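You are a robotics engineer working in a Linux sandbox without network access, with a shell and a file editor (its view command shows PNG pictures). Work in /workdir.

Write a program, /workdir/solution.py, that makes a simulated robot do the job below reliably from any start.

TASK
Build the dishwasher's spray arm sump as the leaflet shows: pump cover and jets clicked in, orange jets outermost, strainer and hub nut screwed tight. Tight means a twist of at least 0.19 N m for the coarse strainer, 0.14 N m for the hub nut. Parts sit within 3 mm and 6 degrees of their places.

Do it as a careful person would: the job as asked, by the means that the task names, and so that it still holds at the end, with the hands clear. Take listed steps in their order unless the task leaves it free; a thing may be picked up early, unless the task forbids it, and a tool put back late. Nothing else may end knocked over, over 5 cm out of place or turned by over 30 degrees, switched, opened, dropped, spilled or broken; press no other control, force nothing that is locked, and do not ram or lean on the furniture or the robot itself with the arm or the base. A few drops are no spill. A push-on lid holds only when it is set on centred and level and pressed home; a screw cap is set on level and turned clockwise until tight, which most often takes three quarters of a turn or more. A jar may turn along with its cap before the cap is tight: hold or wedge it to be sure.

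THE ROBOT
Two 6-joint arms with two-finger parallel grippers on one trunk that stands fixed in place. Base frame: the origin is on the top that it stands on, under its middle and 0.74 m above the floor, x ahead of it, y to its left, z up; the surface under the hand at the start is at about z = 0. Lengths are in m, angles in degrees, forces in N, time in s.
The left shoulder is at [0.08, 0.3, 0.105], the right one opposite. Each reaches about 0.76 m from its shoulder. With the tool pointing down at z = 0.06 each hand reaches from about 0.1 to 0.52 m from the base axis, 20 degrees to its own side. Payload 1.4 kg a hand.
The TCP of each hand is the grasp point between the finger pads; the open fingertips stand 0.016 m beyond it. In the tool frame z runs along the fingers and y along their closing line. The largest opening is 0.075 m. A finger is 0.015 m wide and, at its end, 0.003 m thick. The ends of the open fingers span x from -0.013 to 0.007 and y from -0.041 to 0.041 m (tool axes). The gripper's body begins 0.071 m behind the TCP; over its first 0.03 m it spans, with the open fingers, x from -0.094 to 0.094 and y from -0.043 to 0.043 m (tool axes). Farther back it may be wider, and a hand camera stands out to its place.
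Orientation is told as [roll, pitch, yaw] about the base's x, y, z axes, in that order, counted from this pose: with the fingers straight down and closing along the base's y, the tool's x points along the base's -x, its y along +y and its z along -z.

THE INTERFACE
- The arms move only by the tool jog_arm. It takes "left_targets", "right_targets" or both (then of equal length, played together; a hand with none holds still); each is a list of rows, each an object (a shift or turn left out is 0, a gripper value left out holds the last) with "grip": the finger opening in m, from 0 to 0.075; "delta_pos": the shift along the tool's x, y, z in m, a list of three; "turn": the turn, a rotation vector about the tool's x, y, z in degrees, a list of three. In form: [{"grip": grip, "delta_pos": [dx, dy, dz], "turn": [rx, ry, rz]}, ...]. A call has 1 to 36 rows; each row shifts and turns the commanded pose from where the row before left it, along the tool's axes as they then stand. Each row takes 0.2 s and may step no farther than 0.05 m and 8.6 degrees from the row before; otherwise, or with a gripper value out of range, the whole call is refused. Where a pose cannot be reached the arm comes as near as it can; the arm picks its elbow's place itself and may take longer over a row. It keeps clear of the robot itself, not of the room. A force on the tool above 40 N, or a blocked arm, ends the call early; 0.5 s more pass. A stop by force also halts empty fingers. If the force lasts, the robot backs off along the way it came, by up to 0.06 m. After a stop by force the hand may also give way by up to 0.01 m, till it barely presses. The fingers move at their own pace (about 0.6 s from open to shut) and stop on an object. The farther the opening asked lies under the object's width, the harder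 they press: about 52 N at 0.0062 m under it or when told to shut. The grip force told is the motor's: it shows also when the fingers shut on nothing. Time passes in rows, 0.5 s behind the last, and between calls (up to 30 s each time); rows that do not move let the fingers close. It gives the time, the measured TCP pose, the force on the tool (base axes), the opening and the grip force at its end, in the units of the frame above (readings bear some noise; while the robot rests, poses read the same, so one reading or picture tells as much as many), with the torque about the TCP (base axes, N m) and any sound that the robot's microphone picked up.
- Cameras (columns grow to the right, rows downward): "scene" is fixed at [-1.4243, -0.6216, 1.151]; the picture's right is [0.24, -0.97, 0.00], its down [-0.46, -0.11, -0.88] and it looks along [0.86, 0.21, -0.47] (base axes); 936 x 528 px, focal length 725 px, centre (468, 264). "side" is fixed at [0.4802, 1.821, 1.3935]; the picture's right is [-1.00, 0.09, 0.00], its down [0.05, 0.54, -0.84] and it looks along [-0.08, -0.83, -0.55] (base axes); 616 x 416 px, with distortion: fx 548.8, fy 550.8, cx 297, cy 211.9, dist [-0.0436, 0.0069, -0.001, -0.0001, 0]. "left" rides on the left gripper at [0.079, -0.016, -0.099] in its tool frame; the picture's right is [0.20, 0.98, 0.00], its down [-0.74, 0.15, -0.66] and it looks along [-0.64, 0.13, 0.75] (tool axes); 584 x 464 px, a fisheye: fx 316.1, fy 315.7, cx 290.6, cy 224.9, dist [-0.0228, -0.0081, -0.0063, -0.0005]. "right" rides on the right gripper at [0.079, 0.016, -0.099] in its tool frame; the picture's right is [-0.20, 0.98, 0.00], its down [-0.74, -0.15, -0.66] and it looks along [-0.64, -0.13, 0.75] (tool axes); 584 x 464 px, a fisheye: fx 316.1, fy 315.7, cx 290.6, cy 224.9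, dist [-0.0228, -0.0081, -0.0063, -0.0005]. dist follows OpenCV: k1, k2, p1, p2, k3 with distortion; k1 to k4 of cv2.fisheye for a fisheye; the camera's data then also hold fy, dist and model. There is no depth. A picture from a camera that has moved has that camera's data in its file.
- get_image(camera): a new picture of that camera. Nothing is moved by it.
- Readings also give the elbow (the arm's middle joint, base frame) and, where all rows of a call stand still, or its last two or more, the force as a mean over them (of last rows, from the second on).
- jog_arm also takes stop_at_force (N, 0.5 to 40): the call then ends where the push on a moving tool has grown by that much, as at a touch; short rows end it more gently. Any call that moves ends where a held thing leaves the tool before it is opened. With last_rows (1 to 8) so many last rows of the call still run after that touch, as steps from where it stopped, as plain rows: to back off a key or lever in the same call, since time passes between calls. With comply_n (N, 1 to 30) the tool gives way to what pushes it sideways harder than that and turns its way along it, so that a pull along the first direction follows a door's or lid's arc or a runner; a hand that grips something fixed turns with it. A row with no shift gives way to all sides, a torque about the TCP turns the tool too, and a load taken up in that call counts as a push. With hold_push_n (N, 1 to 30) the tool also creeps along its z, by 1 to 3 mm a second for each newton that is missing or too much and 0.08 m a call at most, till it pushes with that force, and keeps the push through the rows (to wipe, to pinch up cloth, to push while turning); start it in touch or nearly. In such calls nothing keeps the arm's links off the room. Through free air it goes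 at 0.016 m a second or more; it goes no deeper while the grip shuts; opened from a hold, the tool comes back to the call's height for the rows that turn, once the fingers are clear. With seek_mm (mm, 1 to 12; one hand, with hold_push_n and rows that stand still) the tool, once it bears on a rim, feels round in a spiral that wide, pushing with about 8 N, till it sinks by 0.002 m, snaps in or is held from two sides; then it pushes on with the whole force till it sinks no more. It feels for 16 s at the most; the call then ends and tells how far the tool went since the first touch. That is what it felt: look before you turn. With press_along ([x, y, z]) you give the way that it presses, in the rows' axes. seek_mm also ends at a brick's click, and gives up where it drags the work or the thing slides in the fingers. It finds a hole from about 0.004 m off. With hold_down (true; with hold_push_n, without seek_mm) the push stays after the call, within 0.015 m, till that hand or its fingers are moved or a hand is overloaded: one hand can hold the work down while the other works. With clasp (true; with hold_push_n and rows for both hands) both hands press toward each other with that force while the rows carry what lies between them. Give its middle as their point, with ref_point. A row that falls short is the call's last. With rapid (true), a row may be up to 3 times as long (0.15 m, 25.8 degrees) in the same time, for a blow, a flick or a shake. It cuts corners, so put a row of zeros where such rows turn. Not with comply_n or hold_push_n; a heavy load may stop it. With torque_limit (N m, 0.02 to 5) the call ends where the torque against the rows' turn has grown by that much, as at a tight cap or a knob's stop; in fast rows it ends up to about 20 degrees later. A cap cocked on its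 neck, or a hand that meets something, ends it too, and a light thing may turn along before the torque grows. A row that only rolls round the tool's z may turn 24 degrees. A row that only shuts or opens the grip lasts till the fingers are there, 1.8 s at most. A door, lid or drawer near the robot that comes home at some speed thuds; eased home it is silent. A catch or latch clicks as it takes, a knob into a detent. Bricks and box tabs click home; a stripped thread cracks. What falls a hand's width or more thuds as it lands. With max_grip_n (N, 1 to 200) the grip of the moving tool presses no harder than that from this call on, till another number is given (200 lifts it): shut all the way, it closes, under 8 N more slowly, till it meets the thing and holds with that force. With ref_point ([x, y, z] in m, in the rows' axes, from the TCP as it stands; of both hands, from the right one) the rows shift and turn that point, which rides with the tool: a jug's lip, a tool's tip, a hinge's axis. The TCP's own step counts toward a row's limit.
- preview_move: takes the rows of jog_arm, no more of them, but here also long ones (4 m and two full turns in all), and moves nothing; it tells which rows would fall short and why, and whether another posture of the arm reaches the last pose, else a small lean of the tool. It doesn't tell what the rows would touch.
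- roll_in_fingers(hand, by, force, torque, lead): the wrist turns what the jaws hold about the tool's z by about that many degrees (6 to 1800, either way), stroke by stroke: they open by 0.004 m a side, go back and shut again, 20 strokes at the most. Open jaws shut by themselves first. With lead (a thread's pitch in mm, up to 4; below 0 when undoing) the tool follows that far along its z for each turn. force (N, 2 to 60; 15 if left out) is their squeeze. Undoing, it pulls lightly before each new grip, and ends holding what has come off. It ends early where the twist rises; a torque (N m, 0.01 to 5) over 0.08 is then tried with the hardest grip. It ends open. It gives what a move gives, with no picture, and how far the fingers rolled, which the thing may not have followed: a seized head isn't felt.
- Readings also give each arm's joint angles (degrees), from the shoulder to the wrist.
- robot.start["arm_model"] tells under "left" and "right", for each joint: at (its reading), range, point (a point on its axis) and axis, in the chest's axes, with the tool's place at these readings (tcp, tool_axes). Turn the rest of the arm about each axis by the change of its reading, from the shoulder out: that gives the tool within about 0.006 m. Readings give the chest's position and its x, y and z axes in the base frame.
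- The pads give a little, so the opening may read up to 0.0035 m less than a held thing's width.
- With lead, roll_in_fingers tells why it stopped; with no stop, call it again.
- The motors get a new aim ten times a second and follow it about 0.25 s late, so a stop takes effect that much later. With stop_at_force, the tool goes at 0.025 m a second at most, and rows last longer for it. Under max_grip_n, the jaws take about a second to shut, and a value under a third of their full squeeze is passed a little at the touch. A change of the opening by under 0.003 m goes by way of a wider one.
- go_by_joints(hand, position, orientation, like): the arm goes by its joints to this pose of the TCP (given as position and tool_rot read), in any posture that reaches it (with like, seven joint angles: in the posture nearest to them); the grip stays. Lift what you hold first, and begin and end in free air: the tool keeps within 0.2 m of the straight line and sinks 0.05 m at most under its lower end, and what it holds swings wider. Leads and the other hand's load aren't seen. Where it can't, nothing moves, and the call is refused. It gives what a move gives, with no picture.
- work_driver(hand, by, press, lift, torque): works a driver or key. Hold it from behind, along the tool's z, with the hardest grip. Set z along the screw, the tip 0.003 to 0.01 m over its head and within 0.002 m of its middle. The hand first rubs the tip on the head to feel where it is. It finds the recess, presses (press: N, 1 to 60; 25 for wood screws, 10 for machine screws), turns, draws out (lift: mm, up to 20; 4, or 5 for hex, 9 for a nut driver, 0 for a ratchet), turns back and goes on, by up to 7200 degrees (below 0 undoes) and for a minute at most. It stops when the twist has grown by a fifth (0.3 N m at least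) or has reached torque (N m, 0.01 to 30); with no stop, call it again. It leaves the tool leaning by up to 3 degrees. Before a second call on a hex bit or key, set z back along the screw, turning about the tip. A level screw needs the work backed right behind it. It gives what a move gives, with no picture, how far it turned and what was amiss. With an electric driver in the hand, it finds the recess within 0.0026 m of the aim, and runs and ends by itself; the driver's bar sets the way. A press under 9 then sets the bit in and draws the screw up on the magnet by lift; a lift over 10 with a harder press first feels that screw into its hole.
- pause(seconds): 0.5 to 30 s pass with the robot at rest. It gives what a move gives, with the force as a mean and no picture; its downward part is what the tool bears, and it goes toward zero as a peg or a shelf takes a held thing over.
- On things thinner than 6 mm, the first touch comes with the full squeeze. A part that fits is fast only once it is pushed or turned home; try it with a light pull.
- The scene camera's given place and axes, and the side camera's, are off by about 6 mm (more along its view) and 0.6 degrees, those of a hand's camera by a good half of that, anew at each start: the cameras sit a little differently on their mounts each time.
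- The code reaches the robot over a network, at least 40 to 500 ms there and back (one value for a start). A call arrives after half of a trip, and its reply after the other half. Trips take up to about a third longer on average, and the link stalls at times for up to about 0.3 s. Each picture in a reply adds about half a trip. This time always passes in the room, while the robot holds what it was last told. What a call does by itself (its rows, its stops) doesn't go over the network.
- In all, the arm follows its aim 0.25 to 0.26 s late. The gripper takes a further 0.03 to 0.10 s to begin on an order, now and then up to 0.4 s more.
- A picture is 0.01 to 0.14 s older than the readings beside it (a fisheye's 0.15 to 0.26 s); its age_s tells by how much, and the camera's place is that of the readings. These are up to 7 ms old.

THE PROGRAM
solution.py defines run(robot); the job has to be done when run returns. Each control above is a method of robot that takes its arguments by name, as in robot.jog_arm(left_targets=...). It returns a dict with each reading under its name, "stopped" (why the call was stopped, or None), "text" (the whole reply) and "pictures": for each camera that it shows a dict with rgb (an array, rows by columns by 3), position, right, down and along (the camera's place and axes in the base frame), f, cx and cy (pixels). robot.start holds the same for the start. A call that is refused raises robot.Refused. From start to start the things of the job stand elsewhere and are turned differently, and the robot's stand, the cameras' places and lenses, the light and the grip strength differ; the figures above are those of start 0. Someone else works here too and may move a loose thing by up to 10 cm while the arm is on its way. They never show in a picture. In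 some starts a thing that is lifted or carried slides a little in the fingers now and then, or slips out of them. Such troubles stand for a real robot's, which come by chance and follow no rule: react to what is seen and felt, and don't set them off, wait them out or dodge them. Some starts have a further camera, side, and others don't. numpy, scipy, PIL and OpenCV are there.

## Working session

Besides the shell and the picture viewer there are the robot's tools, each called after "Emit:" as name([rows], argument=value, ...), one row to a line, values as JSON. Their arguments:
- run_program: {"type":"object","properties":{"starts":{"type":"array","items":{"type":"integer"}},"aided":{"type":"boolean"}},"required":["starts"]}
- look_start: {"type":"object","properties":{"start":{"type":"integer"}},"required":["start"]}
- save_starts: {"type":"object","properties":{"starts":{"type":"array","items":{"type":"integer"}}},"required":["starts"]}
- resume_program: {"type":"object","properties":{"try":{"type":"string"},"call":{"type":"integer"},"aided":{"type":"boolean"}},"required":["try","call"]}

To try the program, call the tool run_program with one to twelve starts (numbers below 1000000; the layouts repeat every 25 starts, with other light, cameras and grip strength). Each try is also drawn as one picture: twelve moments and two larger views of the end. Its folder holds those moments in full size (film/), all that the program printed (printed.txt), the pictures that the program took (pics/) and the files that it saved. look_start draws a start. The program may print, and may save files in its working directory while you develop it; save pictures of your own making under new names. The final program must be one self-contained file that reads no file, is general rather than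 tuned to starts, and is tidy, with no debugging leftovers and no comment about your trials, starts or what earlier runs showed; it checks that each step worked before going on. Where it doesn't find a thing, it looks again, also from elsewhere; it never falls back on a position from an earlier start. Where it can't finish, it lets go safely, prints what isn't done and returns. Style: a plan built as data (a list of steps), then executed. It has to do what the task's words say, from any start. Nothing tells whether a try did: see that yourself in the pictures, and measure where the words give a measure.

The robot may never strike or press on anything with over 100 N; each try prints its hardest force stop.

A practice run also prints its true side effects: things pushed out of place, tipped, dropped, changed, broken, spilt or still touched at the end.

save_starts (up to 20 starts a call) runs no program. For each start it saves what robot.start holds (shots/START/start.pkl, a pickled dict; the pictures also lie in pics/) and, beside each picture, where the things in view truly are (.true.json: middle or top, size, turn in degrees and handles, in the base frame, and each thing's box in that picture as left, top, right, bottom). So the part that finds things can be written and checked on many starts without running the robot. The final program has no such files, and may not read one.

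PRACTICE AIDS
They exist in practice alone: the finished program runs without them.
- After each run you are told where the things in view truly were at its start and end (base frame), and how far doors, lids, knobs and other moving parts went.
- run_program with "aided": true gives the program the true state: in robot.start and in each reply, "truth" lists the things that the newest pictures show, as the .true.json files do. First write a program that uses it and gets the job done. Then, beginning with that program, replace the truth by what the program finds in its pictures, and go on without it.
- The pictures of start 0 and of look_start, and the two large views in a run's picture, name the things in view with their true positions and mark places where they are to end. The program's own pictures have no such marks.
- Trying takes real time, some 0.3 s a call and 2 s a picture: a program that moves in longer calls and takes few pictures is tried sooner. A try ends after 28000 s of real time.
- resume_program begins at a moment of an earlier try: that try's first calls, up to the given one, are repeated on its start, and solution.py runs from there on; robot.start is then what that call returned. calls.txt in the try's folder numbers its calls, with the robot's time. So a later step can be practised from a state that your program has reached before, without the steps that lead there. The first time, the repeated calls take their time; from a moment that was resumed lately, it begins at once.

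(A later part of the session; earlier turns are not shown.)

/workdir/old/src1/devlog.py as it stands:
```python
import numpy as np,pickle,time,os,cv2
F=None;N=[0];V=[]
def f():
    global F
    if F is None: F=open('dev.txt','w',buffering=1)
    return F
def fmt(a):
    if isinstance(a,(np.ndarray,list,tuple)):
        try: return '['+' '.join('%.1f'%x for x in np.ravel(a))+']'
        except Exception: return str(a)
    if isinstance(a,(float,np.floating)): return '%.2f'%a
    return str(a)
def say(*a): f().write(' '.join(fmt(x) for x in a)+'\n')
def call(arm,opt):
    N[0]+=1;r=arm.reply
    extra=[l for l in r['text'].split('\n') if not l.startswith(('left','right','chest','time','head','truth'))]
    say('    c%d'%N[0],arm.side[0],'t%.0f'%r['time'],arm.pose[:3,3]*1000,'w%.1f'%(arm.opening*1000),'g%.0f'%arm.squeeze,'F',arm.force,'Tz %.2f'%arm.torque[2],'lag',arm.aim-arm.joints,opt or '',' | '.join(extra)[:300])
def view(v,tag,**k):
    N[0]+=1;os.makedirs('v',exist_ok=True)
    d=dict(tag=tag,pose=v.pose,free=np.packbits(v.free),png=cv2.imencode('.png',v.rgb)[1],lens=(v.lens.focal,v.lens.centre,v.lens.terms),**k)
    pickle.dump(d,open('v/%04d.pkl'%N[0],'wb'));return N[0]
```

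```bash
cd /workdir; cat src/d_matching.py src/e_chain.py src/h_room.py src/devlog.py
```

```text
from b_shapes import *  # DEV


# ---------------------------------------------------------------- pictures

class Lens:
    """The fisheye of a hand camera."""

    def __init__(self, picture):
        self.focal = np.array([picture["f"], picture.get("fy", picture["f"])])
        self.centre = np.array([picture["cx"], picture["cy"]])
        self.terms = np.append(np.array(picture.get("dist", [0] * 4))[3::-1], 1)

    def project(self, points):
        off_axis = np.hypot(points[..., 0], points[..., 1]) + 1e-12
        angle = np.arctan2(off_axis, points[..., 2])
        bent = np.minimum(angle, 1.3)
        radius = angle * np.polyval(self.terms, bent * bent)
        return self.centre + self.focal * points[..., :2] * (radius / off_axis)[..., None]

    def rays(self, pixels):
        flat = (np.asarray(pixels, float) - self.centre) / self.focal
        radius = angle = np.hypot(flat[..., 0], flat[..., 1]) + 1e-12
        for _ in range(8):
            angle = radius / np.polyval(self.terms, angle * angle)
        sideways = flat * (np.sin(angle) / radius)[..., None]
        return np.concatenate([sideways, np.cos(angle)[..., None]], axis=-1)


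def camera_pose(picture):
    axes = np.array([picture["right"], picture["down"], picture["along"]], float).T
    return frame(picture["position"], Rotation.from_matrix(axes).as_matrix())


def sample(image, pixels):
    return cv2.remap(image, pixels.astype(np.float32), None, cv2.INTER_LINEAR,
                     borderMode=cv2.BORDER_REPLICATE)


class View:
    """A picture, the pose of its camera, and the mask of the pixels that show the room."""

    def __init__(self, picture):
        self.lens, self.pose = Lens(picture), camera_pose(picture)
        self.rgb = np.asarray(picture["rgb"])
        self.colour = cv2.GaussianBlur(self.rgb.astype(np.float32), (0, 0), 0.7)
        red, green, blue = np.log(self.colour + 10).transpose(2, 0, 1)
        self.tone = np.dstack([(red + green + blue) / 3, red - green, green - blue])
        rows, columns = np.indices(red.shape)
        off_centre = np.hypot(columns - self.lens.centre[0], rows - self.lens.centre[1])
        self.free = off_centre < self.lens.focal[0] * 0.96
        self.free[:3] = self.free[-3:] = self.free[:, :3] = self.free[:, -3:] = False

    @property
    def eye(self):
        return self.pose[:3, 3]

    def project(self, points):
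        return self.lens.project(carry(inverse(self.pose), points))

    def rays(self, pixels):
        return self.lens.rays(pixels) @ self.pose[:3, :3].T

    def at_height(self, pixels, z):
        rays = self.rays(pixels)
        return self.eye + rays * ((z - self.eye[2]) / np.minimum(rays[..., 2:], -0.02))

    def shows(self, pixels):
        limits = np.array(self.free.shape[::-1]) - 1
        columns, rows = np.moveaxis(np.clip(np.rint(pixels), 0, limits).astype(int), -1, 0)
        return self.free[rows, columns]

    def visible(self, shape, pose, others=()):
        """The shape's edges that this view shows, in the shape's frame."""
        eye = carry(inverse(pose), self.eye)
        edges = shape.edges(eye)
        points = carry(pose, edges.point)
        keep = self.shows(self.project(points))
        keep[keep] = ~shape.hides(edges.point[keep], eye)
        for other, other_pose in others:
            into = inverse(other_pose)
            keep[keep] = ~other.hides(carry(into, points[keep]), carry(into, self.eye), 0.0003)
        return Edges(*(column[keep] for column in edges))

    def trace(self, edges, pose):
        """Pixels of the edges and their outward normals in the picture."""
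        pixels, ahead, outside = self.project(carry(pose, [
            edges.point, edges.point + 1e-4 * edges.tangent, edges.point + 1e-4 * edges.outward]))
        normals = unit((ahead - pixels)[:, ::-1] * [1, -1])
        return pixels, normals * np.sign(((outside - pixels) * normals).sum(1, keepdims=True))

    def find(self, pixels, normals, paint, reach):
        """For each edge point, how far out along its normal the edge shows, and how clearly."""
        steps = np.arange(-np.ceil(2 * reach) - 5, np.ceil(2 * reach) + 6) / 2
        track = pixels[:, None] + steps[:, None] * normals[:, None]
        aside = normals[:, None, ::-1] * [1, -1]
        tone, colour = (sum(sample(image, track + k * aside) for k in (-1, 0, 1)) / 3
                        for image in (self.tone, self.colour))
        drop = contrast(tone[:, :-4] - tone[:, 4:], paint[:, None])
        peak = np.zeros(drop.shape, bool)
        peak[:, 1:-1] = (drop[:, 1:-1] >= drop[:, :-2]) & (drop[:, 1:-1] > drop[:, 2:])
        clarity = np.where(peak & (drop > 0.035), drop / (np.abs(drop) + 0.12), 0)
        best = (clarity * np.exp(-(steps[2:-2] / reach) ** 2)).argmax(1)
        index = np.arange(len(best))
        change = colour[:, :-4] - colour[:, 4:]
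        slope = (change * unit(change[index, best])[:, None]).sum(2)
        near = np.clip(best[:, None] + np.arange(-2, 3), 1, slope.shape[1] - 2)
        top = near[index, slope[index[:, None], near].argmax(1)]
        before, middle, after = (slope[index, top + k] for k in (-1, 0, 1))
        fraction = np.clip((after - before) / np.maximum(4 * middle - 2 * (before + after), 1e-6),
                           -0.5, 0.5)
        return steps[top + 2] + fraction / 2, clarity[index, best]


def contrast(change, paint):
    """How much a change of tone looks like stepping from the paint off its edge."""
    return np.where(paint.any(-1), (change * paint).sum(-1), 0.8 * np.abs(change).max(-1))


# ---------------------------------------------------------------- matching models with pictures

Match = namedtuple("Match", "pose support count spread")


def freedom(pivot, shift, turn, axes=np.eye(3)):
    """The ways in which a pose may be off, as twists of one standard deviation each."""
    shifts = np.broadcast_to(shift, 3)[:, None] * axes.T
    turns = np.radians(np.broadcast_to(turn, 3))[:, None] * axes.T
    return np.block([[shifts, np.zeros((3, 3))], [np.cross(pivot, turns), turns]])


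def screw(twist):
    """The motion that a twist (shift at the origin, turn in radians) makes."""
    angle = np.linalg.norm(twist[3:]) + 1e-9
    cross = np.cross(np.eye(3), twist[3:] / angle)
    bend = (np.eye(3) + (1 - np.cos(angle)) / angle * cross
            + (1 - np.sin(angle) / angle) * cross @ cross)
    return frame(bend @ twist[:3], spin(np.degrees(twist[3:])))


def pixel_motion(view, points, ways):
    """How the pixels of these points move with each of the twists."""
    motion = ways[:, None, :3] + np.cross(ways[:, None, 3:], points)
    return (view.project(points + 0.01 * motion) - view.project(points)) / 0.01


def refine(views, shape, pose, ways, others=(), reaches=(6, 4, 3, 2, 1.5, 1.5), start=None):
    """Draws a shape onto the edges that the views show, within the given ways."""
    amounts = np.zeros(len(ways)) if start is None else start.copy()
    found = total = 0
    for reach in reaches:
        now = screw(amounts @ ways) @ pose
        slopes, offsets, clarities = [np.zeros((0, len(ways)))], [[]], [[]]
        for view in views:
            edges = view.visible(shape, now, others)
            if len(edges.point):
                pixels, normals = view.trace(edges, now)
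                offset, clarity = view.find(pixels, normals, edges.paint, reach)
                motion = pixel_motion(view, carry(now, edges.point), ways)
                slopes.append((motion * normals).sum(2).T)
                offsets.append(offset)
                clarities.append(clarity)
        slope, offset, clarity = map(np.concatenate, (slopes, offsets, clarities))
        step, left = np.zeros(len(ways)), offset
        for _ in range(4):
            weight = clarity / (1 + (left / (0.45 * reach)) ** 2) ** 2 / (0.6 * reach) ** 2
            stiffness = slope.T @ (slope * weight[:, None]) + np.eye(len(ways))
            step = np.linalg.solve(stiffness, slope.T @ (weight * offset) - amounts)
            left = offset - slope @ step
        amounts += step
        found, total = (np.minimum(2 * clarity, 1) * np.exp(-left ** 2 / 2)).sum(), len(left)
    spread = np.linalg.cholesky(np.linalg.inv(stiffness)).T @ ways
    return Match(screw(amounts @ ways) @ pose, found / max(total, 1), found, spread)


def search(view, shape, pose, ways, others=(), keep=4):
    """Like refine, but for a first guess that may be many pixels off."""
    edges = view.visible(shape, pose, others)
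    if len(edges.point) < 10:
        return Match(pose, 0, 0, ways)
    edges = Edges(*(column[::len(column) // 300 + 1] for column in edges))
    pixels, normals = view.trace(edges, pose)
    motion = pixel_motion(view, carry(pose, edges.point), ways)
    across = (motion * normals).sum(2)
    sizes, axes = np.linalg.eigh(across @ across.T / len(pixels))
    random = np.random.default_rng(0)
    amounts = np.zeros((1, len(ways)))
    for scatter, blur, count, survivors in ((99, 4, 1500, 30), (4, 2.5, 1200, 30), (2, 1.5, 900, 30)):
        widths = np.minimum(1.2, scatter / np.sqrt(np.maximum(sizes, 1e-9)))
        noise = random.normal(size=(count, len(ways))) * widths @ axes.T
        amounts = np.vstack([amounts, amounts[np.arange(count) % len(amounts)] + noise])
        moved = pixels + np.tensordot(amounts, motion, 1)
        tone = cv2.GaussianBlur(view.tone, (0, 0), blur)
        change = sample(tone, moved - blur * normals) - sample(tone, moved + blur * normals)
        drop = contrast(change, edges.paint) * view.shows(moved)
        score = (drop / (np.abs(drop) + 0.15)).sum(1) - 0.5 * (amounts ** 2).sum(1)
        amounts = distinct(amounts[np.argsort(-score)[:300]], across, blur / 2, survivors)
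    matches = [refine([view], shape, pose, ways, others, (4, 3, 2, 1.5, 1.5), start)
               for start in distinct(amounts, across, 3, keep)]
    return max(matches, key=lambda match: match.count)


def distinct(amounts, across, apart, count):
    """The first few guesses that differ from each other by more than so many pixels."""
    looks, chosen = amounts @ across, []
    while len(amounts) and len(chosen) < count:
        chosen.append(amounts[0])
        far = np.sqrt(((looks - looks[0]) ** 2).mean(1)) > apart
        amounts, looks = amounts[far], looks[far]
    return np.array(chosen)
from d_matching import *  # DEV


# ---------------------------------------------------------------- kinematics

JOINTS = [0, 1, 3, 4, 5, 6]
FINGERS_DOWN = np.diag([-1.0, 1, -1])


def tool_reading(reply, side):
    turn = Rotation.from_euler("xyz", reply[side + "_tool_rot"], degrees=True)
    return frame(reply[side + "_position"], turn.as_matrix() @ FINGERS_DOWN)


class Chain:
    """An arm's six joints in degrees: facing, shoulder, elbow and the wrist's pitch, side, roll."""

    def __init__(self, model, chest):
        points = np.array(model["point"])[JOINTS] + chest
        axes = unit(np.array(model["axis"])[JOINTS])
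        tool_axes = Rotation.from_matrix(np.array(model["tool_axes"]).T).as_matrix()
        tool = frame(np.add(model["tcp"], chest), tool_axes)
        points[4] = points[5] + axes[5] * ((points[4] - points[5]) @ axes[5])
        self.base, self.wrist = points[0] * [1, 1, 0], carry(inverse(tool), points[4])
        self.shoulder = np.array([np.hypot(*(points[1] - points[0])[:2]), points[1, 2]])
        self.links = np.linalg.norm(np.diff(points[1:5], axis=0), axis=1)
        self.home = self.solve(tool)
        sense = np.sign((self.posture(self.home)[2] * axes).sum(1))
        travel = np.array(model["range"])[JOINTS].T - np.array(model["at"])[JOINTS]
        self.low, self.high = np.sort(self.home + sense * travel, axis=0)
        self.low[2] = max(self.low[2], 8)

    def posture(self, joints):
        """The tool's pose, and a point on each joint's axis with its direction."""
        facing, side, roll = joints[..., 0], joints[..., 4], joints[..., 5]
        slopes = np.cumsum(joints[..., 1:4], axis=-1)
        out, across = heading(facing), heading(facing + 90)
        point = self.base + out * self.shoulder[0] + Z * self.shoulder[1]
        points = [self.base + 0 * out, point]
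        for length, slope in zip(self.links, np.radians(np.moveaxis(slopes, -1, 0))[..., None]):
            points.append(points[-1] + length * (out * np.sin(slope) + Z * np.cos(slope)))
        pitched = about(2, facing) @ about(1, slopes[..., 2] - 180)
        rotation = pitched @ about(0, side) @ about(2, roll) @ FINGERS_DOWN
        axes = [Z + 0 * out, across, across, across, pitched[..., 0], -rotation[..., 2]]
        pose = frame(points[-1] - rotation @ self.wrist, rotation)
        return pose, np.stack([*points, points[-1]], axis=-2), np.stack(axes, axis=-2)

    def pose(self, joints):
        return self.posture(joints)[0]

    def solve(self, pose):
        """The joints for a pose, whatever their limits."""
        wrist = pose[..., :3, :3] @ self.wrist + pose[..., :3, 3] - self.base
        facing = bearing(wrist)
        turn = about(2, -facing) @ pose[..., :3, :3] @ FINGERS_DOWN
        pitch = np.arctan2(turn[..., 0, 2], turn[..., 2, 2])
        side = -np.arcsin(np.clip(turn[..., 1, 2], -1, 1))
        roll = np.arctan2(turn[..., 1, 0], turn[..., 1, 1])
        upper, fore, last = self.links
        out = np.hypot(wrist[..., 0], wrist[..., 1]) + last * np.sin(pitch) - self.shoulder[0]
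        up = wrist[..., 2] + last * np.cos(pitch) - self.shoulder[1]
        cosine = (out ** 2 + up ** 2 - upper ** 2 - fore ** 2) / (2 * upper * fore)
        bend = np.arccos(np.clip(cosine, -1, 1))
        slope = np.arctan2(out, up) - np.arctan2(fore * np.sin(bend), upper + fore * np.cos(bend))
        rest = np.degrees([slope, bend, pitch + np.pi - slope - bend, side, roll])
        return np.stack([facing, *rest], axis=-1)

    def slack(self, pose):
        """How many degrees the joints for a pose stay within their limits."""
        joints = self.solve(pose)
        return np.minimum(joints - self.low, self.high - joints).min(-1)
from c_gripper import *  # DEV


# ---------------------------------------------------------------- keeping clear

class Room:
    """A height map of all that stands on the table. What is clear here is clear straight up, too."""

    CORNER, SIZE = np.array([-0.15, -0.85]), (1400, 900)
    MARGINS = np.array([0, 2, 4, 6, 9, 13, 20])

    def __init__(self, solids):
        top = np.zeros(self.SIZE, np.uint8)
        pieces = [carry(pose, piece) for shape, pose in solids for piece in shape.pieces()]
        for piece in sorted(pieces, key=lambda points: points[:, 2].max()):
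            hull = cv2.convexHull(np.rint((piece[:, :2] - self.CORNER) / MM).astype(np.int32))
            cv2.fillConvexPoly(top, hull, int(np.clip(round(piece[:, 2].max() / MM), 0, 255)))
        self.levels = []
        for margin in range(self.MARGINS[-1] + 1):
            if margin in self.MARGINS:
                self.levels.append(top.ravel())
            top = cv2.dilate(top, cv2.getStructuringElement(margin % 2, (3, 3)))

    def cells(self, points):
        cell = np.clip(np.rint((points[..., :2] - self.CORNER) / MM), 0, np.flip(self.SIZE) - 1)
        return (cell[..., 1] * self.SIZE[1] + cell[..., 0]).astype(int)

    def height(self, points):
        return self.levels[0][self.cells(points)] * MM

    def clearance(self, poses, points):
        """For each pose, how many mm its points keep clear sideways, and half of that downward."""
        points = carry(poses, points)
        cells, heights = self.cells(points), np.minimum(points[..., 2] / MM, 254)
        kept, left = np.full(len(poses), -1), np.arange(len(poses))
        for margin, level in zip(self.MARGINS, self.levels):
            left = left[(heights[left] >= level[cells[left]] + margin / 2).all(1)]
            kept[left] = margin
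        return kept
import numpy as np,pickle,time,os,cv2
cv2.setNumThreads(1)
F=None;N=[0];V=[]
def f():
    global F
    if F is None: F=open('dev.txt','w',buffering=1)
    return F
def fmt(a):
    if isinstance(a,(np.ndarray,list,tuple)):
        try: return '['+' '.join('%.1f'%x for x in np.ravel(a))+']'
        except Exception: return str(a)
    if isinstance(a,(float,np.floating)): return '%.2f'%a
    return str(a)
def say(*a): f().write(' '.join(fmt(x) for x in a)+'\n')
def call(arm,opt):
    N[0]+=1;r=arm.reply
    extra=[l for l in r['text'].split('\n') if not l.startswith(('left','right','chest','time','head','truth'))]
    say('    c%d'%N[0],arm.side[0],'t%.0f'%r['time'],arm.pose[:3,3]*1000,'w%.1f'%(arm.opening*1000),'g%.0f'%r[arm.side+'_grip_force'],'F',arm.force,'T[%.2f %.2f %.2f]'%tuple(arm.torque),'lag',arm.aim-arm.joints,{k:v for k,v in opt.items() if k!='press_along'} or '',' | '.join(extra)[:300])
def view(v,bench,match=None,**k):
    N[0]+=1;os.makedirs('v',exist_ok=True);a=bench.arm
    d=dict(pose=v.pose,free=np.packbits(v.free),png=cv2.imencode('.png',v.rgb)[1],lens=(v.lens.focal,v.lens.centre,v.lens.terms),tool=a.pose,opening=a.opening,mount=a.mount,joints=a.joints,truth=getattr(a,'truth',None),
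      things=[(t.kind.name,t.pose,t.placed) for t in bench.things],held=bench.things.index(bench.held) if bench.held else None,hold=bench.hold,ways=a.drift.ways(),drift=(a.drift.state,a.drift.covariance,a.drift.play),**k)
    pickle.dump(d,open('v/%04d.pkl'%N[0],'wb'));return N[0]
def truth(arm,thing):
    T=getattr(arm,'truth',None)
    if not thing or not isinstance(T,list): return ''
    key=thing.kind.name.split()[-1];c=[t for t in T if key in t['name']]
    if not c: return ''
    t=min(c,key=lambda t:np.linalg.norm(t['centre']-thing.middle))
    return 'TRUE %s tilt %s yaw %s err %s'%(fmt(np.array(t['centre'])*1000),t['tilt'],t['yaw'],fmt((thing.middle-t['centre'])*1000))
```

```bash
cd /workdir; cat src/f_arm.py src/k_hand.py
```

```text
from h_room import *  # DEV
from e_chain import *  # DEV
import devlog  # DEV


SLACK = 5


class Trouble(Exception):
    """A step has not worked."""


class Drift:
    """A Kalman filter for how far the hand truly lies from where its motors read it.

    The error is a twist, made up of the arm's mounting and, for each joint, an offset, a wave over
    its travel, a sag, its backlash and a remainder that is forgotten as the joint moves on.
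    """

    MOUNTING = [0.008, 0.012, 0.003, *np.radians([0.4, 0.4, 1.5])]
    PER_JOINT = np.radians([1.2, 0.7, 0.7, 0.5, 0.1, 0.22])

    def __init__(self, chain, joints):
        self.chain, self.joints, self.play = chain, joints, np.zeros(6)
        spread = np.append(self.MOUNTING, np.repeat(self.PER_JOINT, 6))
        self.state, self.covariance = np.zeros(len(spread)), np.diag(spread ** 2)
        self.state[-12:-6] = np.radians([-0.12, 0, 0, -0.08, -0.12, -0.08])

    def effects(self, joints, play):
        pose, points, axes = self.chain.posture(joints)
        twists = np.hstack([np.cross(points, axes), axes]).T
        lever = np.cross(points[4] - points, -Z)
        angles = np.radians(joints)
        terms = (1, np.sin(angles), np.cos(angles), (lever * axes).sum(1) / 0.3, play, 1)
        return np.hstack([np.eye(6)] + [twists * term for term in terms])

    def error(self, joints, play=None):
        return screw(self.effects(joints, self.play if play is None else play) @ self.state)

    def ways(self):
        effects = self.effects(self.joints, self.play)
        floor = freedom(self.chain.pose(self.joints)[:3, 3], 0.0007, 0.15)
        return np.linalg.cholesky(effects @ self.covariance @ effects.T + floor.T @ floor).T

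    def moved(self, joints):
        change, self.joints = joints - self.joints, joints
        self.play = np.clip(self.play + change / 0.15, -1, 1)
        kept = np.ones(len(self.state))
        kept[-6:] = np.exp(-(np.abs(change) + 0.3 * np.abs(change).max() + 0.2) / 20)
        self.state *= kept
        self.covariance *= np.outer(kept, kept)
        self.covariance += np.diag(1 - kept ** 2) * self.PER_JOINT[-1] ** 2

    def shaken(self):
        """A push may have shifted the board, which all is measured from."""
        self.covariance[:6, :6] += np.diag(np.array([0.001, 0.001, 0, 0, 0, 0.001]) ** 2)

    def observe(self, error, ways):
        ways = np.vstack([ways, freedom(self.chain.pose(self.joints)[:3, 3], 0.0003, 0.08)])
        turn = np.radians(spin_of(error))
        twist = np.append(error[:3, 3] - np.cross(turn, error[:3, 3]) / 2, turn)
        effects = self.effects(self.joints, self.play)
        spread = effects @ self.covariance @ effects.T + ways.T @ ways
        gain = np.linalg.solve(spread, effects @ self.covariance).T
        self.state += gain @ (twist - effects @ self.state)
        self.covariance -= gain @ spread @ gain.T
        self.covariance = (self.covariance + self.covariance.T) / 2


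class Arm:
    """Moves one arm to true poses, making up for its joints' friction and its readings' error."""

    ROW_SHIFT, ROW_TURN, ROWS = 0.048, 8.4, 36
    GIVE = np.degrees(1 / np.array([80, 80, 80, 10, 10, 10]))

    def __init__(self, robot, side):
        self.robot, self.side = robot, side
        self.chain = Chain(robot.start["arm_model"][side], robot.start["chest position"])
        self.drift = Drift(self.chain, self.chain.home)
        self.read(robot.start)
        self.lost_aim()
        self.friction = np.array([0.45, 1.0, 0.9, 0.9, 0.7, 1.0])
        self.given_mount = inverse(self.chain.pose(self.joints)) @ camera_pose(robot.start["pictures"][side])
        self.mount = self.given_mount

    # -- what the arm knows about itself

    def read(self, reply):
        self.note(tool_reading(reply, self.side))
        self.opening = reply[self.side + "_gripper_width"]
        self.force = np.array(reply.get(self.side + "_mean force", reply[self.side + "_contact_force"]))
        self.torque = np.array(reply[self.side + "_wrist_torque"])
        self.reply = reply

    def note(self, read_pose):
        self.joints = self.chain.solve(read_pose)
        self.drift.moved(self.joints)
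        self.reckon()

    def reckon(self):
        self.pose = self.drift.error(self.joints) @ self.chain.pose(self.joints)

    def correct(self, true_pose, ways):
        self.drift.observe(true_pose @ inverse(self.chain.pose(self.joints)), ways)
        self.reckon()

    def solve(self, goal):
        """The joint readings at which the hand truly is at the goal."""
        joints = self.chain.solve(goal)
        for _ in range(3):
            joints = self.chain.solve(inverse(self.drift.error(joints)) @ goal)
        return joints

    def points(self, opening=None):
        return hand_points(self.side, round((self.opening if opening is None else opening) / MM))

    def picture(self):
        """A new view in the tool's frame, with the gripper masked."""
        reply = self.robot.get_image(camera=self.side)
        self.truth = reply.get("truth")  # DEV
        view = View(reply["pictures"][self.side])
        self.note(view.pose @ inverse(self.given_mount))
        view.pose = self.mount
        cover_up(view, gripper_pieces(round(self.opening / MM)))
        return view

    def find_mount(self, picture):
        """Finds how the camera sits on the hand, from the fingers' outline."""
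        view = View(picture)
        view.pose = self.given_mount
        match = search(view, finger_shape(self.opening), np.eye(4), freedom(view.eye, 0.004, 0.3))
        if match.support > 0.55:
            self.mount = inverse(match.pose) @ self.given_mount
        return match.support > 0.55

    # -- moving

    def send(self, aims, grip=None, rest=0, **options):
        """Commands a run of joint aims, at least one row for each. Tells if nothing stopped it."""
        rows, pose = [], self.chain.pose(self.aim)
        for aim in aims:
            start, end = pose, self.chain.pose(aim)
            distance, angle = gap(start, end)
            count = int(max(distance / self.ROW_SHIFT, angle / self.ROW_TURN)) + 1
            for index in range(count):
                before, pose = pose, between(start, end, (index + 1) / count)
                step = inverse(before) @ pose
                rows.append({"delta_pos": step[:3, 3].tolist(), "turn": spin_of(step).tolist()})
            self.aim = aim
        rows += [{} for _ in range(rest)]
        if grip is not None:
            rows[0]["grip"] = float(np.clip(grip, 0, OPEN))
        for first in range(0, len(rows), self.ROWS):
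            targets = {self.side + "_targets": rows[first:first + self.ROWS]}
            self.read(self.robot.jog_arm(**targets, **options))
            devlog.call(self, options)  # DEV
            if self.reply["stopped"]:
                self.lost_aim()
                return False
        return True

    def lost_aim(self):
        """After the robot has moved by itself, the command is best taken to be the reading."""
        self.aim, self.way = self.joints.copy(), np.zeros(6)

    def drive(self, targets, grip=None, rest=1, free=True, **options):
        """Leads the joints through targets, each pulled ahead by as much as its friction takes.

        A joint that turns back is pulled by a little less, so that it rather stops short. In free
        air, where a joint comes to rest tells how far ahead of it the command truly is.
        """
        first, edge = self.joints, self.aim - self.joints
        aims, anchor, aim, way = [], first, self.aim, self.way
        for joints in np.clip(targets, self.chain.low + 1.5, self.chain.high - 1.5):
            moving = np.abs(joints - anchor) > 0.05
            way, anchor = np.where(moving, np.sign(joints - anchor), way), np.where(moving, joints, anchor)
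            aim = np.where(moving, joints + way * self.friction * np.where(way == self.way, 1, 0.75), aim)
            aims.append(aim)
        turned, self.way = way * self.way < 0, way
        if not self.send(aims, grip, rest, **options):
            return False
        if free:
            slid = (self.joints - first) * way > 0.04
            taken = (self.aim - self.joints - edge) * way / 2
            learn = turned & (slid | (taken > self.friction)) & (np.abs(anchor - first).max() < 15)
            self.friction = np.clip(self.friction + 0.3 * (taken - self.friction) * learn, 0.2, 1.6)
            stuck = np.abs(self.joints - first) < 0.04
            self.aim = np.where(anchor != first, self.joints + way * (self.friction - 0.15 * stuck), self.aim)
            self.aim = self.joints + np.clip(self.aim - self.joints, -self.friction, self.friction)
        return True

    def follow(self, poses, **options):
        return self.drive([self.solve(pose) for pose in poses], **options)

    def miss(self, goal, point, within):
        """How far a point of the hand and its turn are from the goal, in shares of what may be."""
        error = np.append(carry(goal, point) - carry(self.pose, point), spin_of(goal @ inverse(self.pose)))
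        return error / np.repeat(within, (2, 1, 2, 1))

    def nudge(self, goal, point, within, **options):
        """A short move by the few joints that are surest to get a point of the hand to the goal."""
        _, points, axes = self.chain.posture(self.joints)
        shifts = np.cross(axes, carry(self.pose, point) - points) * np.radians(1)
        effects = np.hstack([shifts, axes]) / np.repeat(within, (2, 1, 2, 1))
        miss, choices = self.miss(goal, point, within), []
        for used in np.array(list(product((0, 1), repeat=6))[1:]):
            slopes = effects * used[:, None]
            change = np.linalg.solve(slopes @ slopes.T + 0.01 * np.eye(6), slopes @ miss)
            doubt = self.friction * np.where(change * self.way > 0, 0.12, 0.4)
            cost = ((miss - change @ slopes) ** 2).sum() + ((slopes * doubt[:, None]) ** 2).sum()
            if self.chain.slack(self.chain.pose(self.joints + change)) > 1.5:
                choices.append((cost, change))
        _, change = min(choices, key=lambda choice: choice[0], default=(0, np.zeros(6)))
        count = int(np.linalg.norm(change @ shifts) / 0.002) + 1
        return self.drive(np.linspace(self.joints, self.joints + change, count + 1)[1:], **options)

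    def move(self, goal, step=0.02, **options):
        return self.follow(straight(self.pose, goal, step), **options)

    def lean_on(self, point, force):
        """Pulls each joint as far past its aim as a force through this point bends it."""
        _, points, axes = self.chain.posture(self.joints)
        bent = (np.cross(point - points, force) * axes).sum(1) * self.GIVE
        return self.send(np.linspace(self.aim, self.aim + bent, 7)[1:], rest=2)

    def ease(self):
        """Takes the aim back to where the joints stand, so that the hand presses on nothing."""
        self.send(np.linspace(self.aim, self.joints, 3)[1:])
        self.way = np.zeros(6)

    def grip(self, opening, force=200):
        self.send([], opening, rest=1, max_grip_n=force)

    def ladder(self, pose):
        """Poses a centimetre apart straight above this one, leaning outward where they must."""
        tip, across = carry(pose, Z * TIP), heading(self.chain.solve(pose)[0] + 90)
        leaning = np.array([turn_about(tip, -across * lean) @ pose for lean in range(0, 70, 2)])
        rungs, wanted = [pose], min(SLACK, self.chain.slack(pose))
        for rise in np.arange(0.01, 0.3 - tip[2], 0.01):
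            leaning = leaning[np.argmax(self.chain.slack(shifted(leaning, Z * rise)) >= wanted):]
            if self.chain.slack(shifted(leaning[0], Z * rise)) < wanted:
                break
            rungs.append(shifted(leaning[0], Z * rise))
        return np.array(rungs)

    def sweep(self, start, end, step, turn):
        """The poses after the start when all joints go evenly to the end."""
        first, last = self.chain.solve(start), self.chain.solve(end)
        poses = self.chain.pose(np.linspace(first, last, 9))
        distance, angle = np.max([gap(*pair) for pair in zip(poses, poses[1:])], axis=0) * 8
        return self.chain.pose(np.linspace(first, last, int(max(distance / step, angle / turn)) + 2)[1:])

    def route(self, goal, room, points):
        """The lowest way up, across and down to the goal that keeps the points clear, or None."""
        ladders = [self.ladder(self.pose), self.ladder(goal)]
        tips = [carry(ladder, Z[None] * TIP)[:, 0, 2] for ladder in ladders]
        for wanted, height in product((20, 13, 6), np.arange(0, 0.31, 0.01)):
            up, down = (ladder[:np.searchsorted(tip, height) + 1] for ladder, tip in zip(ladders, tips))
            if room.clearance(np.array([up[-1], down[-1]]), points).min() < wanted:
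                continue
            if room.clearance(self.sweep(up[-1], down[-1], 0.012, 3), points).min() >= wanted:
                across = self.sweep(up[-1], down[-1], 0.035, 7)
                return [*up[:0:-3][::-1], up[-1], *across, down[-1], *down[:-1:2][::-1]]
        return None


def straight(start, goal, step):
    distance, angle = gap(start, goal)
    count = int(max(distance / step, angle / 6)) + 1
    return [between(start, goal, (index + 1) / count) for index in range(count)]
from j_bench import *  # DEV


# ---------------------------------------------------------------- handling parts

BACK = frame(-Z * 0.03)
STROKE = -180


class Hand:
    """Chooses grasps, and picks up, carries, pushes, turns and lets go of parts."""

    def __init__(self, arm, bench):
        self.arm, self.bench = arm, bench

    # -- what the hand can do

    def rate(self, tools, pinch, room, rise=0):
        """How well the hand fits at each of these poses; minus infinity where it does not."""
        _, first, copies = np.unique(np.rint(tools.reshape(-1, 16) * 1e4).astype(int), axis=0,
                                     return_index=True, return_inverse=True)
        poses = tools.reshape(-1, 4, 4)[first]
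        slack = np.min([self.arm.chain.slack(each)
                        for each in (poses, poses @ BACK, shifted(poses, Z * rise))], axis=0)
        fits = (slack > SLACK) & (poses[:, 2, 2] < -0.3)
        poses, opened, shut = poses[fits], self.arm.points(pinch.opening), self.arm.points(pinch.width)
        ends = [points[points[:, 2] > TIP - 0.012] for points in (opened, shut)]
        tips = room.clearance(poses, np.vstack(ends))
        body = np.minimum(room.clearance(poses, opened[opened[:, 2] <= TIP - 0.012]),
                          room.clearance(poses @ BACK, opened))
        score = np.full(len(fits), -np.inf)
        score[fits] = np.where((tips >= 0) & (body >= 2),
                               20 + np.minimum(body, 13) + np.minimum(tips, 6) + np.minimum(slack[fits], 14) / 2
                               + 12 * -poses[:, 2, 2] - 12 * np.abs(poses[:, 2, 1]), -np.inf)
        return score[copies.ravel()].reshape(tools.shape[:-2])

    def stroke(self, tools, pinch, room, pivot, degrees):
        """By how many of so many degrees the hand can turn about an upright axis from each pose."""
        count = int(np.ceil(abs(degrees) / 15))
        turns = np.array([turn_about(pivot, Z * angle) for angle in np.linspace(0, degrees, count + 1)[1:]])
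        fits = np.isfinite(self.rate(turns[:, None] @ tools, pinch, room))
        return np.cumprod(fits, axis=0).sum(0) * abs(degrees) / count

    # -- moving

    def go(self, poses, **options):
        if not self.arm.follow(poses, **options):
            raise Trouble("the arm was stopped: " + str(self.arm.reply["stopped"]))
        self.check_grip()

    def move(self, goal, step=0.01, **options):
        self.go(straight(self.arm.pose, goal, step), **options)

    def check_grip(self):
        if self.bench.held and self.arm.opening < self.bench.pinch.width - 0.006:
            raise Trouble(f"the {self.bench.held.kind.name} has left the fingers")

    def settle(self, goal, point, within):
        """Creeps to a goal near by, till the readings put a point of the hand there."""
        for _ in range(5):
            miss = self.arm.miss(goal, point, within)
            say('  miss', miss * np.repeat(within, (2, 1, 2, 1)) * [1000, 1000, 1000, 1, 1, 1], 'way', self.arm.way, 'fr', self.arm.friction * 10)  # DEV
            if np.abs(miss).max() < 1:
                return True
            self.arm.nudge(goal, point, within)
            self.check_grip()
        return np.abs(self.arm.miss(goal, point, within)).max() < 2.5

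    def travel(self, goal, opening=None):
        arm, bench = self.arm, self.bench
        points = arm.points(opening)
        if bench.held:
            points = np.vstack([points, carry(bench.hold, np.vstack(bench.held.kind.pieces))])
        path = arm.route(goal, bench.room(), points)
        if path is None:
            raise Trouble("there is no clear way for the hand")
        self.go(path, grip=opening)

    # -- handling

    def grasp(self, thing, pinch, tool, rung=6):
        """Goes to a part, looks where it is by now, and shuts the jaws on it."""
        arm, bench = self.arm, self.bench
        say('grasp', thing.kind.name, 'width', pinch.width * 1000, 'tool z', (thing.pose @ tool)[:3, 2] * 100, 'joints', arm.chain.solve(thing.pose @ tool))  # DEV
        ladder = arm.ladder(thing.pose @ tool @ BACK)
        self.travel(ladder[min(len(ladder) - 1, rung)], pinch.opening)
        if not bench.sight(thing, bench.look(thing), 0.004, 4):
            raise Trouble(f"the {thing.kind.name} is not where it was")
        if rung:
            self.move(thing.pose @ tool @ frame(-Z * 0.022), 0.015)
            if not bench.sight(thing, bench.look(thing), 0.002, 2):
                raise Trouble(f"the {thing.kind.name} is not where it was")
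        self.move(thing.pose @ tool @ frame(-Z * 0.006), 0.005)
        bench.sight(thing, bench.look(thing), 0.0007, 1, 0.0005)
        if not self.settle(thing.pose @ tool, Z * TIP, (0.0015, 0.0012, 2, 3)):
            raise Trouble(f"the fingers do not get round the {thing.kind.name}")
        arm.grip(0, thing.kind.squeeze)
        if not -0.005 < arm.opening - pinch.width < 0.003:
            raise Trouble(f"the jaws have not shut on the {thing.kind.name}")
        bench.take(thing, pinch, tool[:3, 1])

    def lift(self, height):
        self.move(shifted(self.arm.pose, Z * height), 0.006, free=False)

    def seek(self, force):
        """Feels round for the hole under the held part, and presses the part into it."""
        arm = self.arm
        down = -arm.pose[2, :3]
        if arm.send([], rest=10, hold_push_n=force, press_along=down.tolist(), seek_mm=3):
            arm.lost_aim()
            if arm.follow(straight(arm.pose, shifted(arm.pose, -Z * 0.005), 0.002), free=False, stop_at_force=1):
                arm.aim = arm.solve(shifted(arm.pose, -Z * 0.012))
        self.check_grip()

    def turn(self, pivot, degrees, sink=0, **options):
        """Turns the held part about an upright axis. Tells if nothing stopped it."""
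        start = shifted(self.arm.pose, -Z * sink)
        angles = np.linspace(0, degrees, int(abs(degrees) / 5) + 2)
        done = self.arm.follow([turn_about(pivot, Z * angle) @ start for angle in angles], free=False, **options)
        self.bench.held.pose = self.arm.pose @ self.bench.hold
        return done

    def let_go(self):
        arm, bench = self.arm, self.bench
        bench.held.pose, bench.held = arm.pose @ bench.hold, None
        arm.drift.shaken()
        arm.ease()
        arm.grip(bench.pinch.opening)
        self.move(arm.pose @ BACK, 0.008)
```

```bash
cd /workdir; cat src/g_parts.py src/i_kinds.py src/j_bench.py
```

```text
from b_shapes import *  # DEV


# ---------------------------------------------------------------- the sump and its parts

# The sump's frame has its origin on the table under the tub's middle, y along the board.
BOARD, RIM, FLOOR = 18, 75.3, 22
BOARD_LOW, BOARD_HIGH = (-207.8, -364.3), (91.2, 403.7)
PUMP, VALVE_SEAT, WELL, POST = (5.3, -68.3), (-39.7, -2.9), (-9.6, 74.4), (32.6, 0.1)
SHOULDER, STUD = 110.5, 144.3
JET_HOLDERS = [(x, y) for x in (-165.9, -107.9) for y in (-195.3, -243.3, -291.3)]
JET_HOLES = (52, 92, 132)


def tub_shape():
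    shape = Shape().solid((-80, -125, BOARD), (80, 125, FLOOR)).solid((-88, -75, BOARD), (-80, 75, 26))
    outer, inner = rectangle(79.7, 124.8), rectangle(76.9, 121.4)
    for index, side in enumerate((-Y, X, Y, -X)):
        ends, trim = (index, (index + 1) % 4), 6 * np.cross(Z, side)
        for corners, z, faces, paint, crease in (
                (outer, RIM, (Z, side), GREY, LIGHT), (inner, RIM, (Z, -side), LIGHT, LIGHT),
                (outer, BOARD, (side, -Z), GREY, None)):
            start, end = (np.append(corners[i], z) for i in ends)
            shape.line(start + trim, end - trim, *faces, paint, crease)
        wall = np.array([(*outer[ends[0]], BOARD), (*inner[ends[1]], RIM)])
        shape.solid(wall.min(0), wall.max(0))
    for at, z, radius, bore in ((PUMP, 36.4, 23.8, 20.3), (VALVE_SEAT, 43.4, 11.1, 6),
                                (WELL, 51.8, 33.25, 29.95)):
        shape.circle(radius, z, LIGHT, at).hole(bore, z, at).tube(radius, FLOOR, z, at, bore)
    shape.circle(1.7, 39.8, LIGHT, PUMP)
    return shape.lathe([(16, FLOOR), (16, SHOULDER), (8, SHOULDER), (8, STUD)], EITHER, POST, crease=LIGHT)


def board_shape():
    middle, half = np.add(BOARD_HIGH, BOARD_LOW) / 2, np.subtract(BOARD_HIGH, BOARD_LOW) / 2
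    shape = Shape().prism(rectangle(*half, middle), 0, BOARD, EITHER, step=8, foot=False)
    for at in JET_HOLDERS:
        shape.tube(10, BOARD, 30, at)
    shape.tube(10, BOARD, 33, (-107.9, -340)).solid((-188, -348, BOARD), (-148, -328, 26))
    return shape.solid((*BOARD_LOW, -10), (*BOARD_HIGH, BOARD))


def behind_board_shape():
    """The space behind the board is left to the leaflet and the tray."""
    shape = Shape().solid((BOARD_HIGH[0], -700, 0), (400, -225, 40))
    for level in range(9):
        shape.solid((117 + 12 * level, -195, 0), (400, 260, 30 * (level + 1)))
    return shape


# Each part's frame has its origin under its middle and z upward, as the part is to sit.

def valve_shape():
    return Shape().lathe([(3, 0), (5, 4), (5, 14.2), (9.65, 14.2), (9.65, 26.2), (8.2, 28.6)], RED)


def impeller_shape():
    shape = Shape().lathe([(17.25, 0), (17.25, 3.1)], GREEN).tube(11, 3, 10)
    return shape.lathe([(7.4, 12), (7.4, 24)], GREEN).hole(3, 24).hole(3, 0, up=-1)


def cover_shape():
    shape = Shape().lathe([(27.8, 0), (27.8, 23), (26.4, 27.6)], WHITE, crease=LIGHT)
    return shape.hole(24.5, 0, up=-1)


def screen_shape():
    shape = Shape().prism(rectangle(119, 74), 0, 3, EITHER, EITHER)
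    shape.hole(30.3, 3, (-73.8, -10.2), EITHER, EITHER).hole(18, 3, (0, 31.5), EITHER, EITHER)
    shape.prism(rectangle(24.5, 4.8, (13.1, -30.2)), 3, 24.3, DARK, EITHER, step=3)
    for low, high in (((-119, -74), (-104, 74)), ((-104, -74), (-43, -41)), ((-104, 20), (-43, 74)),
                      ((-43, -74), (-18, 74)), ((-18, -74), (18, 13)), ((-18, 50), (18, 74)),
                      ((18, -74), (119, 74))):
        shape.solid((*low, 0), (*high, 3))
    return shape.solid((-11.4, -35, 3), (37.4, -25.8, 24.1))


def filter_shape():
    shape = Shape().lathe([(28.05, 0), (28.05, 62.2)], YELLOW, bore=25, crease=LIGHT)
    return shape.hole(24.95, 62.2).hole(24.95, 0, up=-1)


def strainer_shape():
    shape = Shape().lathe([(21.5, 0), (23.2, 3.6), (23.2, 40), (27.7, 40), (27.7, 43.4)], BLACK)
    shape.prism(rectangle(20.6, 5.7), 43.4, 60.1, BLACK, EITHER, step=2, foot=False)
    return shape.solid((-20.6, -5.7, 43.4), (20.6, 5.7, 60.1))


def washer_shape():
    shape = Shape().lathe([(16.1, 0), (16.1, 3.7)], WHITE, bore=8.9, crease=LIGHT)
    return shape.hole(8.9, 3.7, paint=WHITE).hole(8.9, 0, paint=WHITE, up=-1)


def spray_arm_shape():
    half = [(150, 9.3), (144, 14.4), (4, 22.1), (-4, 22.1), (-144, 14.4), (-150, 9.3)]
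    shape = Shape().prism(half + [(-x, -y) for x, y in half], 0, 16.2, WHITE, step=5).hole(8.9, 16.2)
    for side in (-1, 1):
        for x in JET_HOLES:
            shape.hole(5.4, 16.2, (side * x, 0))
        for near in range(0, 150, 25):
            width, ends = 21 - near / 19, sorted([side * near, side * (near + 25)])
            shape.solid((ends[0], -width, 0), (ends[1], width, 16.2))
    return shape


def nut_shape():
    return Shape().lathe([(16.1, 0), (16.1, 18.4), (14.1, 21.8)], BLACK).hole(8.5, 0, up=-1)


def jet_shape(paint):
    return Shape().lathe([(5, 0), (5, 8), (7.7, 8), (7.7, 18.4), (5.8, 22)], paint)


def cup_shape():
    shape = Shape().lathe([(27.5, 0), (27.5, 85)], EITHER, bore=26, crease=LIGHT)
    return shape.hole(26, 85)


def bottle_shape():
    shape = Shape().lathe([(21, 0), (21, 80), (17, 88), (11.5, 93)], EITHER)
    return shape.lathe([(11.5, 93), (11.5, 107), (7, 107), (7, 117)], BLACK)
from g_parts import *  # DEV
from f_arm import *  # DEV


# ---------------------------------------------------------------- kinds of things, and the plan

ALL_ROUND, ANY_LEAN = range(0, 360, 15), range(-180, 180, 5)


@dataclass(eq=False)
class Pinch:
    """A place to hold a part by: the point between the pads, the width there, how far the
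    fingertips pass it, and the yaws and leans of the hand that the part's own body allows."""
    centre: tuple
    width: float
    depth: float
    yaws: tuple = ALL_ROUND
    leans: range = ANY_LEAN

    def __post_init__(self):
        self.centre, self.width = np.array(self.centre) * MM, self.width * MM
        self.opening = min(OPEN, self.width + 0.014)
        self.yaw, self.lean = np.array(list(product(self.yaws, self.leans))).T
        turns = about(2, self.yaw) @ FINGERS_DOWN @ about(1, -self.lean)
        self.tools = frame(self.centre, turns) @ frame(Z * (self.depth * MM - TIP))


@dataclass(eq=False)
class Kind:
    """The period is the turn about its own axis after which it looks the same, 0 if it is round."""
    name: str
    shape: Shape
    pinches: tuple = ()
    squeeze: float = 30
    period: float = 0
    snug: bool = False

    def __post_init__(self):
        self.pieces = [np.vstack([piece, filled(piece, 0.012)]) for piece in self.shape.pieces()
                       if self.pinches]
        corners = np.vstack(self.shape.pieces())
        self.corners, self.height = corners, corners[:, 2].max()
        self.middle = Z * self.height / 2


@dataclass(eq=False)
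class Thing:
    kind: Kind
    pose: np.ndarray
    placed: bool = False

    @property
    def solid(self):
        return self.kind.shape, self.pose

    @property
    def middle(self):
        return carry(self.pose, self.kind.middle)


TUB, JIG, BEHIND = Kind("tub", tub_shape(), snug=True), Kind("board", board_shape(), snug=True), Kind("back", behind_board_shape())
CUP, BOTTLE = Kind("cup", cup_shape()), Kind("bottle", bottle_shape())
VALVE = Kind("check valve", valve_shape(), [Pinch((0, 0, 22), 19.3, 3)], 20, snug=True)
IMPELLER = Kind("impeller", impeller_shape(), [Pinch((0, 0, 19.5), 14, 3, leans=range(-60, 61, 5)),
                                               Pinch((0, 0, 2), 34.5, 3)], 20, snug=True)
COVER = Kind("pump cover", cover_shape(), [Pinch((0, 0, 16), 55.2, 6)], 40, snug=True)
SCREEN = Kind("steel screen", screen_shape(), [
    Pinch((13.2, -30.3, 16), 50, 6, (90, 270), range(-35, 41, 5)),
    Pinch((13.2, -30.3, 16), 10, 6, (0, 180), range(-35, 41, 5))], 200, 360)
FILTER = Kind("fine filter", filter_shape(), [Pinch((0, 0, 55), 56.1, 4)])
STRAINER = Kind("coarse strainer", strainer_shape(), [
    Pinch((0, 0, 54), 11.2, 5, (0, 180), range(-45, 66, 5)),
    Pinch((0, 0, 54), 41.2, 5, (90, 270), range(-45, 66, 5)),
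    Pinch((0, 0, 20), 46.4, 5, leans=[*range(-120, -64, 5), *range(65, 121, 5)])], 40, 180)
WASHER = Kind("thrust washer", washer_shape(), [Pinch((0, 0, 2), 32.2, 3)], 20)
SPRAY_ARM = Kind("spray arm", spray_arm_shape(), [Pinch((0, 0, 9.5), 44.2, 4, (0, 180), range(-40, 46, 5))],
                 200, 180)
NUT = Kind("hub nut", nut_shape(), [Pinch((0, 0, 12), 32.2, 4)], 30)
BLUE_JET, ORANGE_JET = (Kind(name, jet_shape(paint), [Pinch((0, 0, 16), 15.4, 3)], 40)
                        for name, paint in (("blue jet", BLUE), ("orange jet", ORANGE)))


@dataclass
class Step:
    """What is done with a part, and where its foot belongs, in mm in the frames of the things that
    it goes into. Heights are over that seat: at the gates the hand stops and looks, at the entry
    the part meets its hole, which has so much play, and under the depth it counts as in."""
    action: str
    kind: Kind
    seat: dict
    gates: tuple = ()
    entry: float = 0
    play: float = 1
    depth: float = 2.5
    yaws: tuple = ALL_ROUND
    rest: float = 0
    push: float = 6
    torque: float = 0

    @property
    def rise(self):
        return (self.gates[1] - self.rest) * MM


def jet_step(kind, hole):
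    return Step("click", kind, {SPRAY_ARM: (hole, 0, 8.2)}, (32, 15), 8, 0.8, push=15)


HUB = {TUB: (*POST, SHOULDER + 5)}
PLAN = [
    Step("insert", VALVE, {TUB: (*VALVE_SEAT, 30.5)}, (38, 20), 13, 2),
    Step("insert", IMPELLER, {TUB: (*PUMP, 26)}, (38, 20), 14),
    Step("click", COVER, {TUB: (*PUMP, 29)}, (44, 16), 7.5, push=18),
    Step("insert", SCREEN, {TUB: (0, 0, 68.7)}, (98, 52, 26), 6.5, 1.5, 3, yaws=(-90,)),
    Step("insert", FILTER, {TUB: (*WELL, 26), SCREEN: (-74, -10, -42.7)}, (72, 54), 46, 1.5),
    Step("screw", STRAINER, {FILTER: (0, 0, 22)}, (64, 47), 40, 2, 14, rest=6, torque=0.19),
    Step("insert", WASHER, {TUB: (*POST, SHOULDER + 1)}, (56, 40), 33, depth=7, rest=4),
    Step("insert", SPRAY_ARM, HUB, (52, 36), 29),
    Step("screw", NUT, {TUB: (*POST, STUD)}, (24, 8), 0.5, depth=2.5, torque=0.14),
    jet_step(BLUE_JET, -JET_HOLES[0]),
    Step("align", SPRAY_ARM, HUB, yaws=(90,)),
    jet_step(BLUE_JET, JET_HOLES[0]),
    *(jet_step(BLUE_JET, side * JET_HOLES[1]) for side in (-1, 1)),
    *(jet_step(ORANGE_JET, side * JET_HOLES[2]) for side in (-1, 1)),
    Step("align", SPRAY_ARM, HUB, yaws=(90,)),
]
from i_kinds import *  # DEV
from devlog import say  # DEV


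# ---------------------------------------------------------------- keeping track of things

class Bench:
    """The things on the table and the one in the hand, as the hand's camera has seen them."""

    def __init__(self, arm, things):
        self.arm, self.things = arm, things
        self.held = self.pinch = self.hold = self.first_hold = None

    def one(self, kind):
        return next(thing for thing in self.things if thing.kind is kind)

    def solids(self, *without):
        return [thing.solid for thing in self.things if thing not in (*without, self.held)]

    def room(self, *without):
        return Room(self.solids(*without))

    def look(self, *unsure):
        """Takes a picture, and from it learns how the held part sits and where the hand is."""
        arm, view = self.arm, self.arm.picture()
        if self.held:
            self.see_hold(view)
            cover_up(view, [carry(self.hold, piece) for piece in self.held.kind.pieces])
        view.pose = arm.pose @ arm.mount
        marks = [thing for thing in self.things
                 if thing not in (*unsure, self.held) and (thing.kind.snug if thing.placed else thing.kind.pinches and not self.held)]
        scene = Group([thing.solid for thing in marks], self.solids(*marks))
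        match = search(view, scene, np.eye(4), 1.5 * arm.drift.ways(), keep=2)
        before = arm.pose  # DEV
        if match.count > 30 and match.support > (0.4 if match.count > 100 else 0.5):
            arm.correct(inverse(match.pose) @ arm.pose, match.spread)
        view.pose = arm.pose @ arm.mount
        if self.held:
            self.held.pose = arm.pose @ self.hold
        n = devlog.view(view, self, match)  # DEV
        say('  look', n, match.support, int(match.count), 'moved', (arm.pose - before)[:3, 3] * 1000, spin_of(arm.pose @ inverse(before)), 'resid', (inverse(match.pose) @ before - arm.pose)[:3, 3] * 1000, devlog.truth(arm, self.held))  # DEV
        return view

    def take(self, thing, pinch, closing):
        """The jaws have shut on a part; they have centred it and turned it square to the pads."""
        hold = inverse(self.arm.pose) @ thing.pose
        centre = carry(hold, pinch.centre)
        hold = shifted(turn_about(centre, swing(hold[:3, :3] @ closing, Y)) @ hold, -Y * centre[1])
        self.held, self.pinch, self.hold, self.first_hold = thing, pinch, hold, hold
        thing.placed = False

    def see_hold(self, view):
        shape, centre = self.held.kind.shape, carry(self.first_hold, self.pinch.centre)
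        others = [(Group(self.solids()), inverse(self.arm.pose))]
        snug = freedom(centre, (0.001, 0.0004, 0.001), (0.5, 0.5, 0.5))
        loose = freedom(centre, (0.006, 0.0006, 0.006), (1.5, 12, 1.5))
        match = refine([view], shape, self.first_hold, snug, others)
        slid = search(view, shape, self.first_hold, loose, others)
        if slid.count > 1.15 * match.count + 3 and slid.support > max(match.support, 0.45):
            match, self.first_hold = slid, slid.pose
            say('  SLID')  # DEV
        say('  hold', match.support, int(match.count), slid.support, int(slid.count), 'centre', carry(match.pose, self.pinch.centre) * 1000, 'turn', spin_of(match.pose @ inverse(self.first_hold)))  # DEV
        if match.support > 0.3:
            self.hold = match.pose

    def sight(self, thing, view, shift, yaw, rise=0.001):
        """Brings a thing's pose up to date, if the view shows it within these bounds."""
        tilt = 0.2 if angle_between(thing.pose[:3, 2], Z) < 3 else 1.5
        ways = np.vstack([freedom(thing.middle, (shift, shift, rise), (tilt, tilt, yaw)),
                          self.arm.drift.ways()])
        match = search(view, thing.kind.shape, thing.pose, ways, [(Group(self.solids(thing)), np.eye(4))])
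        say('  sight', thing.kind.name, match.support, int(match.count), 'by', (carry(match.pose, thing.kind.middle) - thing.middle) * 1000, spin_of(match.pose @ inverse(thing.pose)), 'at', carry(match.pose, thing.kind.middle) * 1000, devlog.truth(self.arm, thing))  # DEV
        seen = match.support > 0.4 and match.count > 12
        if seen:
            self.put(thing, match.pose)
        return seen

    def jets(self):
        return [thing for thing in self.things if thing.kind in (BLUE_JET, ORANGE_JET) and thing.placed]

    def put(self, thing, pose):
        for jet in self.jets() if thing.kind is SPRAY_ARM else ():
            jet.pose = pose @ inverse(thing.pose) @ jet.pose
        thing.pose = pose
```

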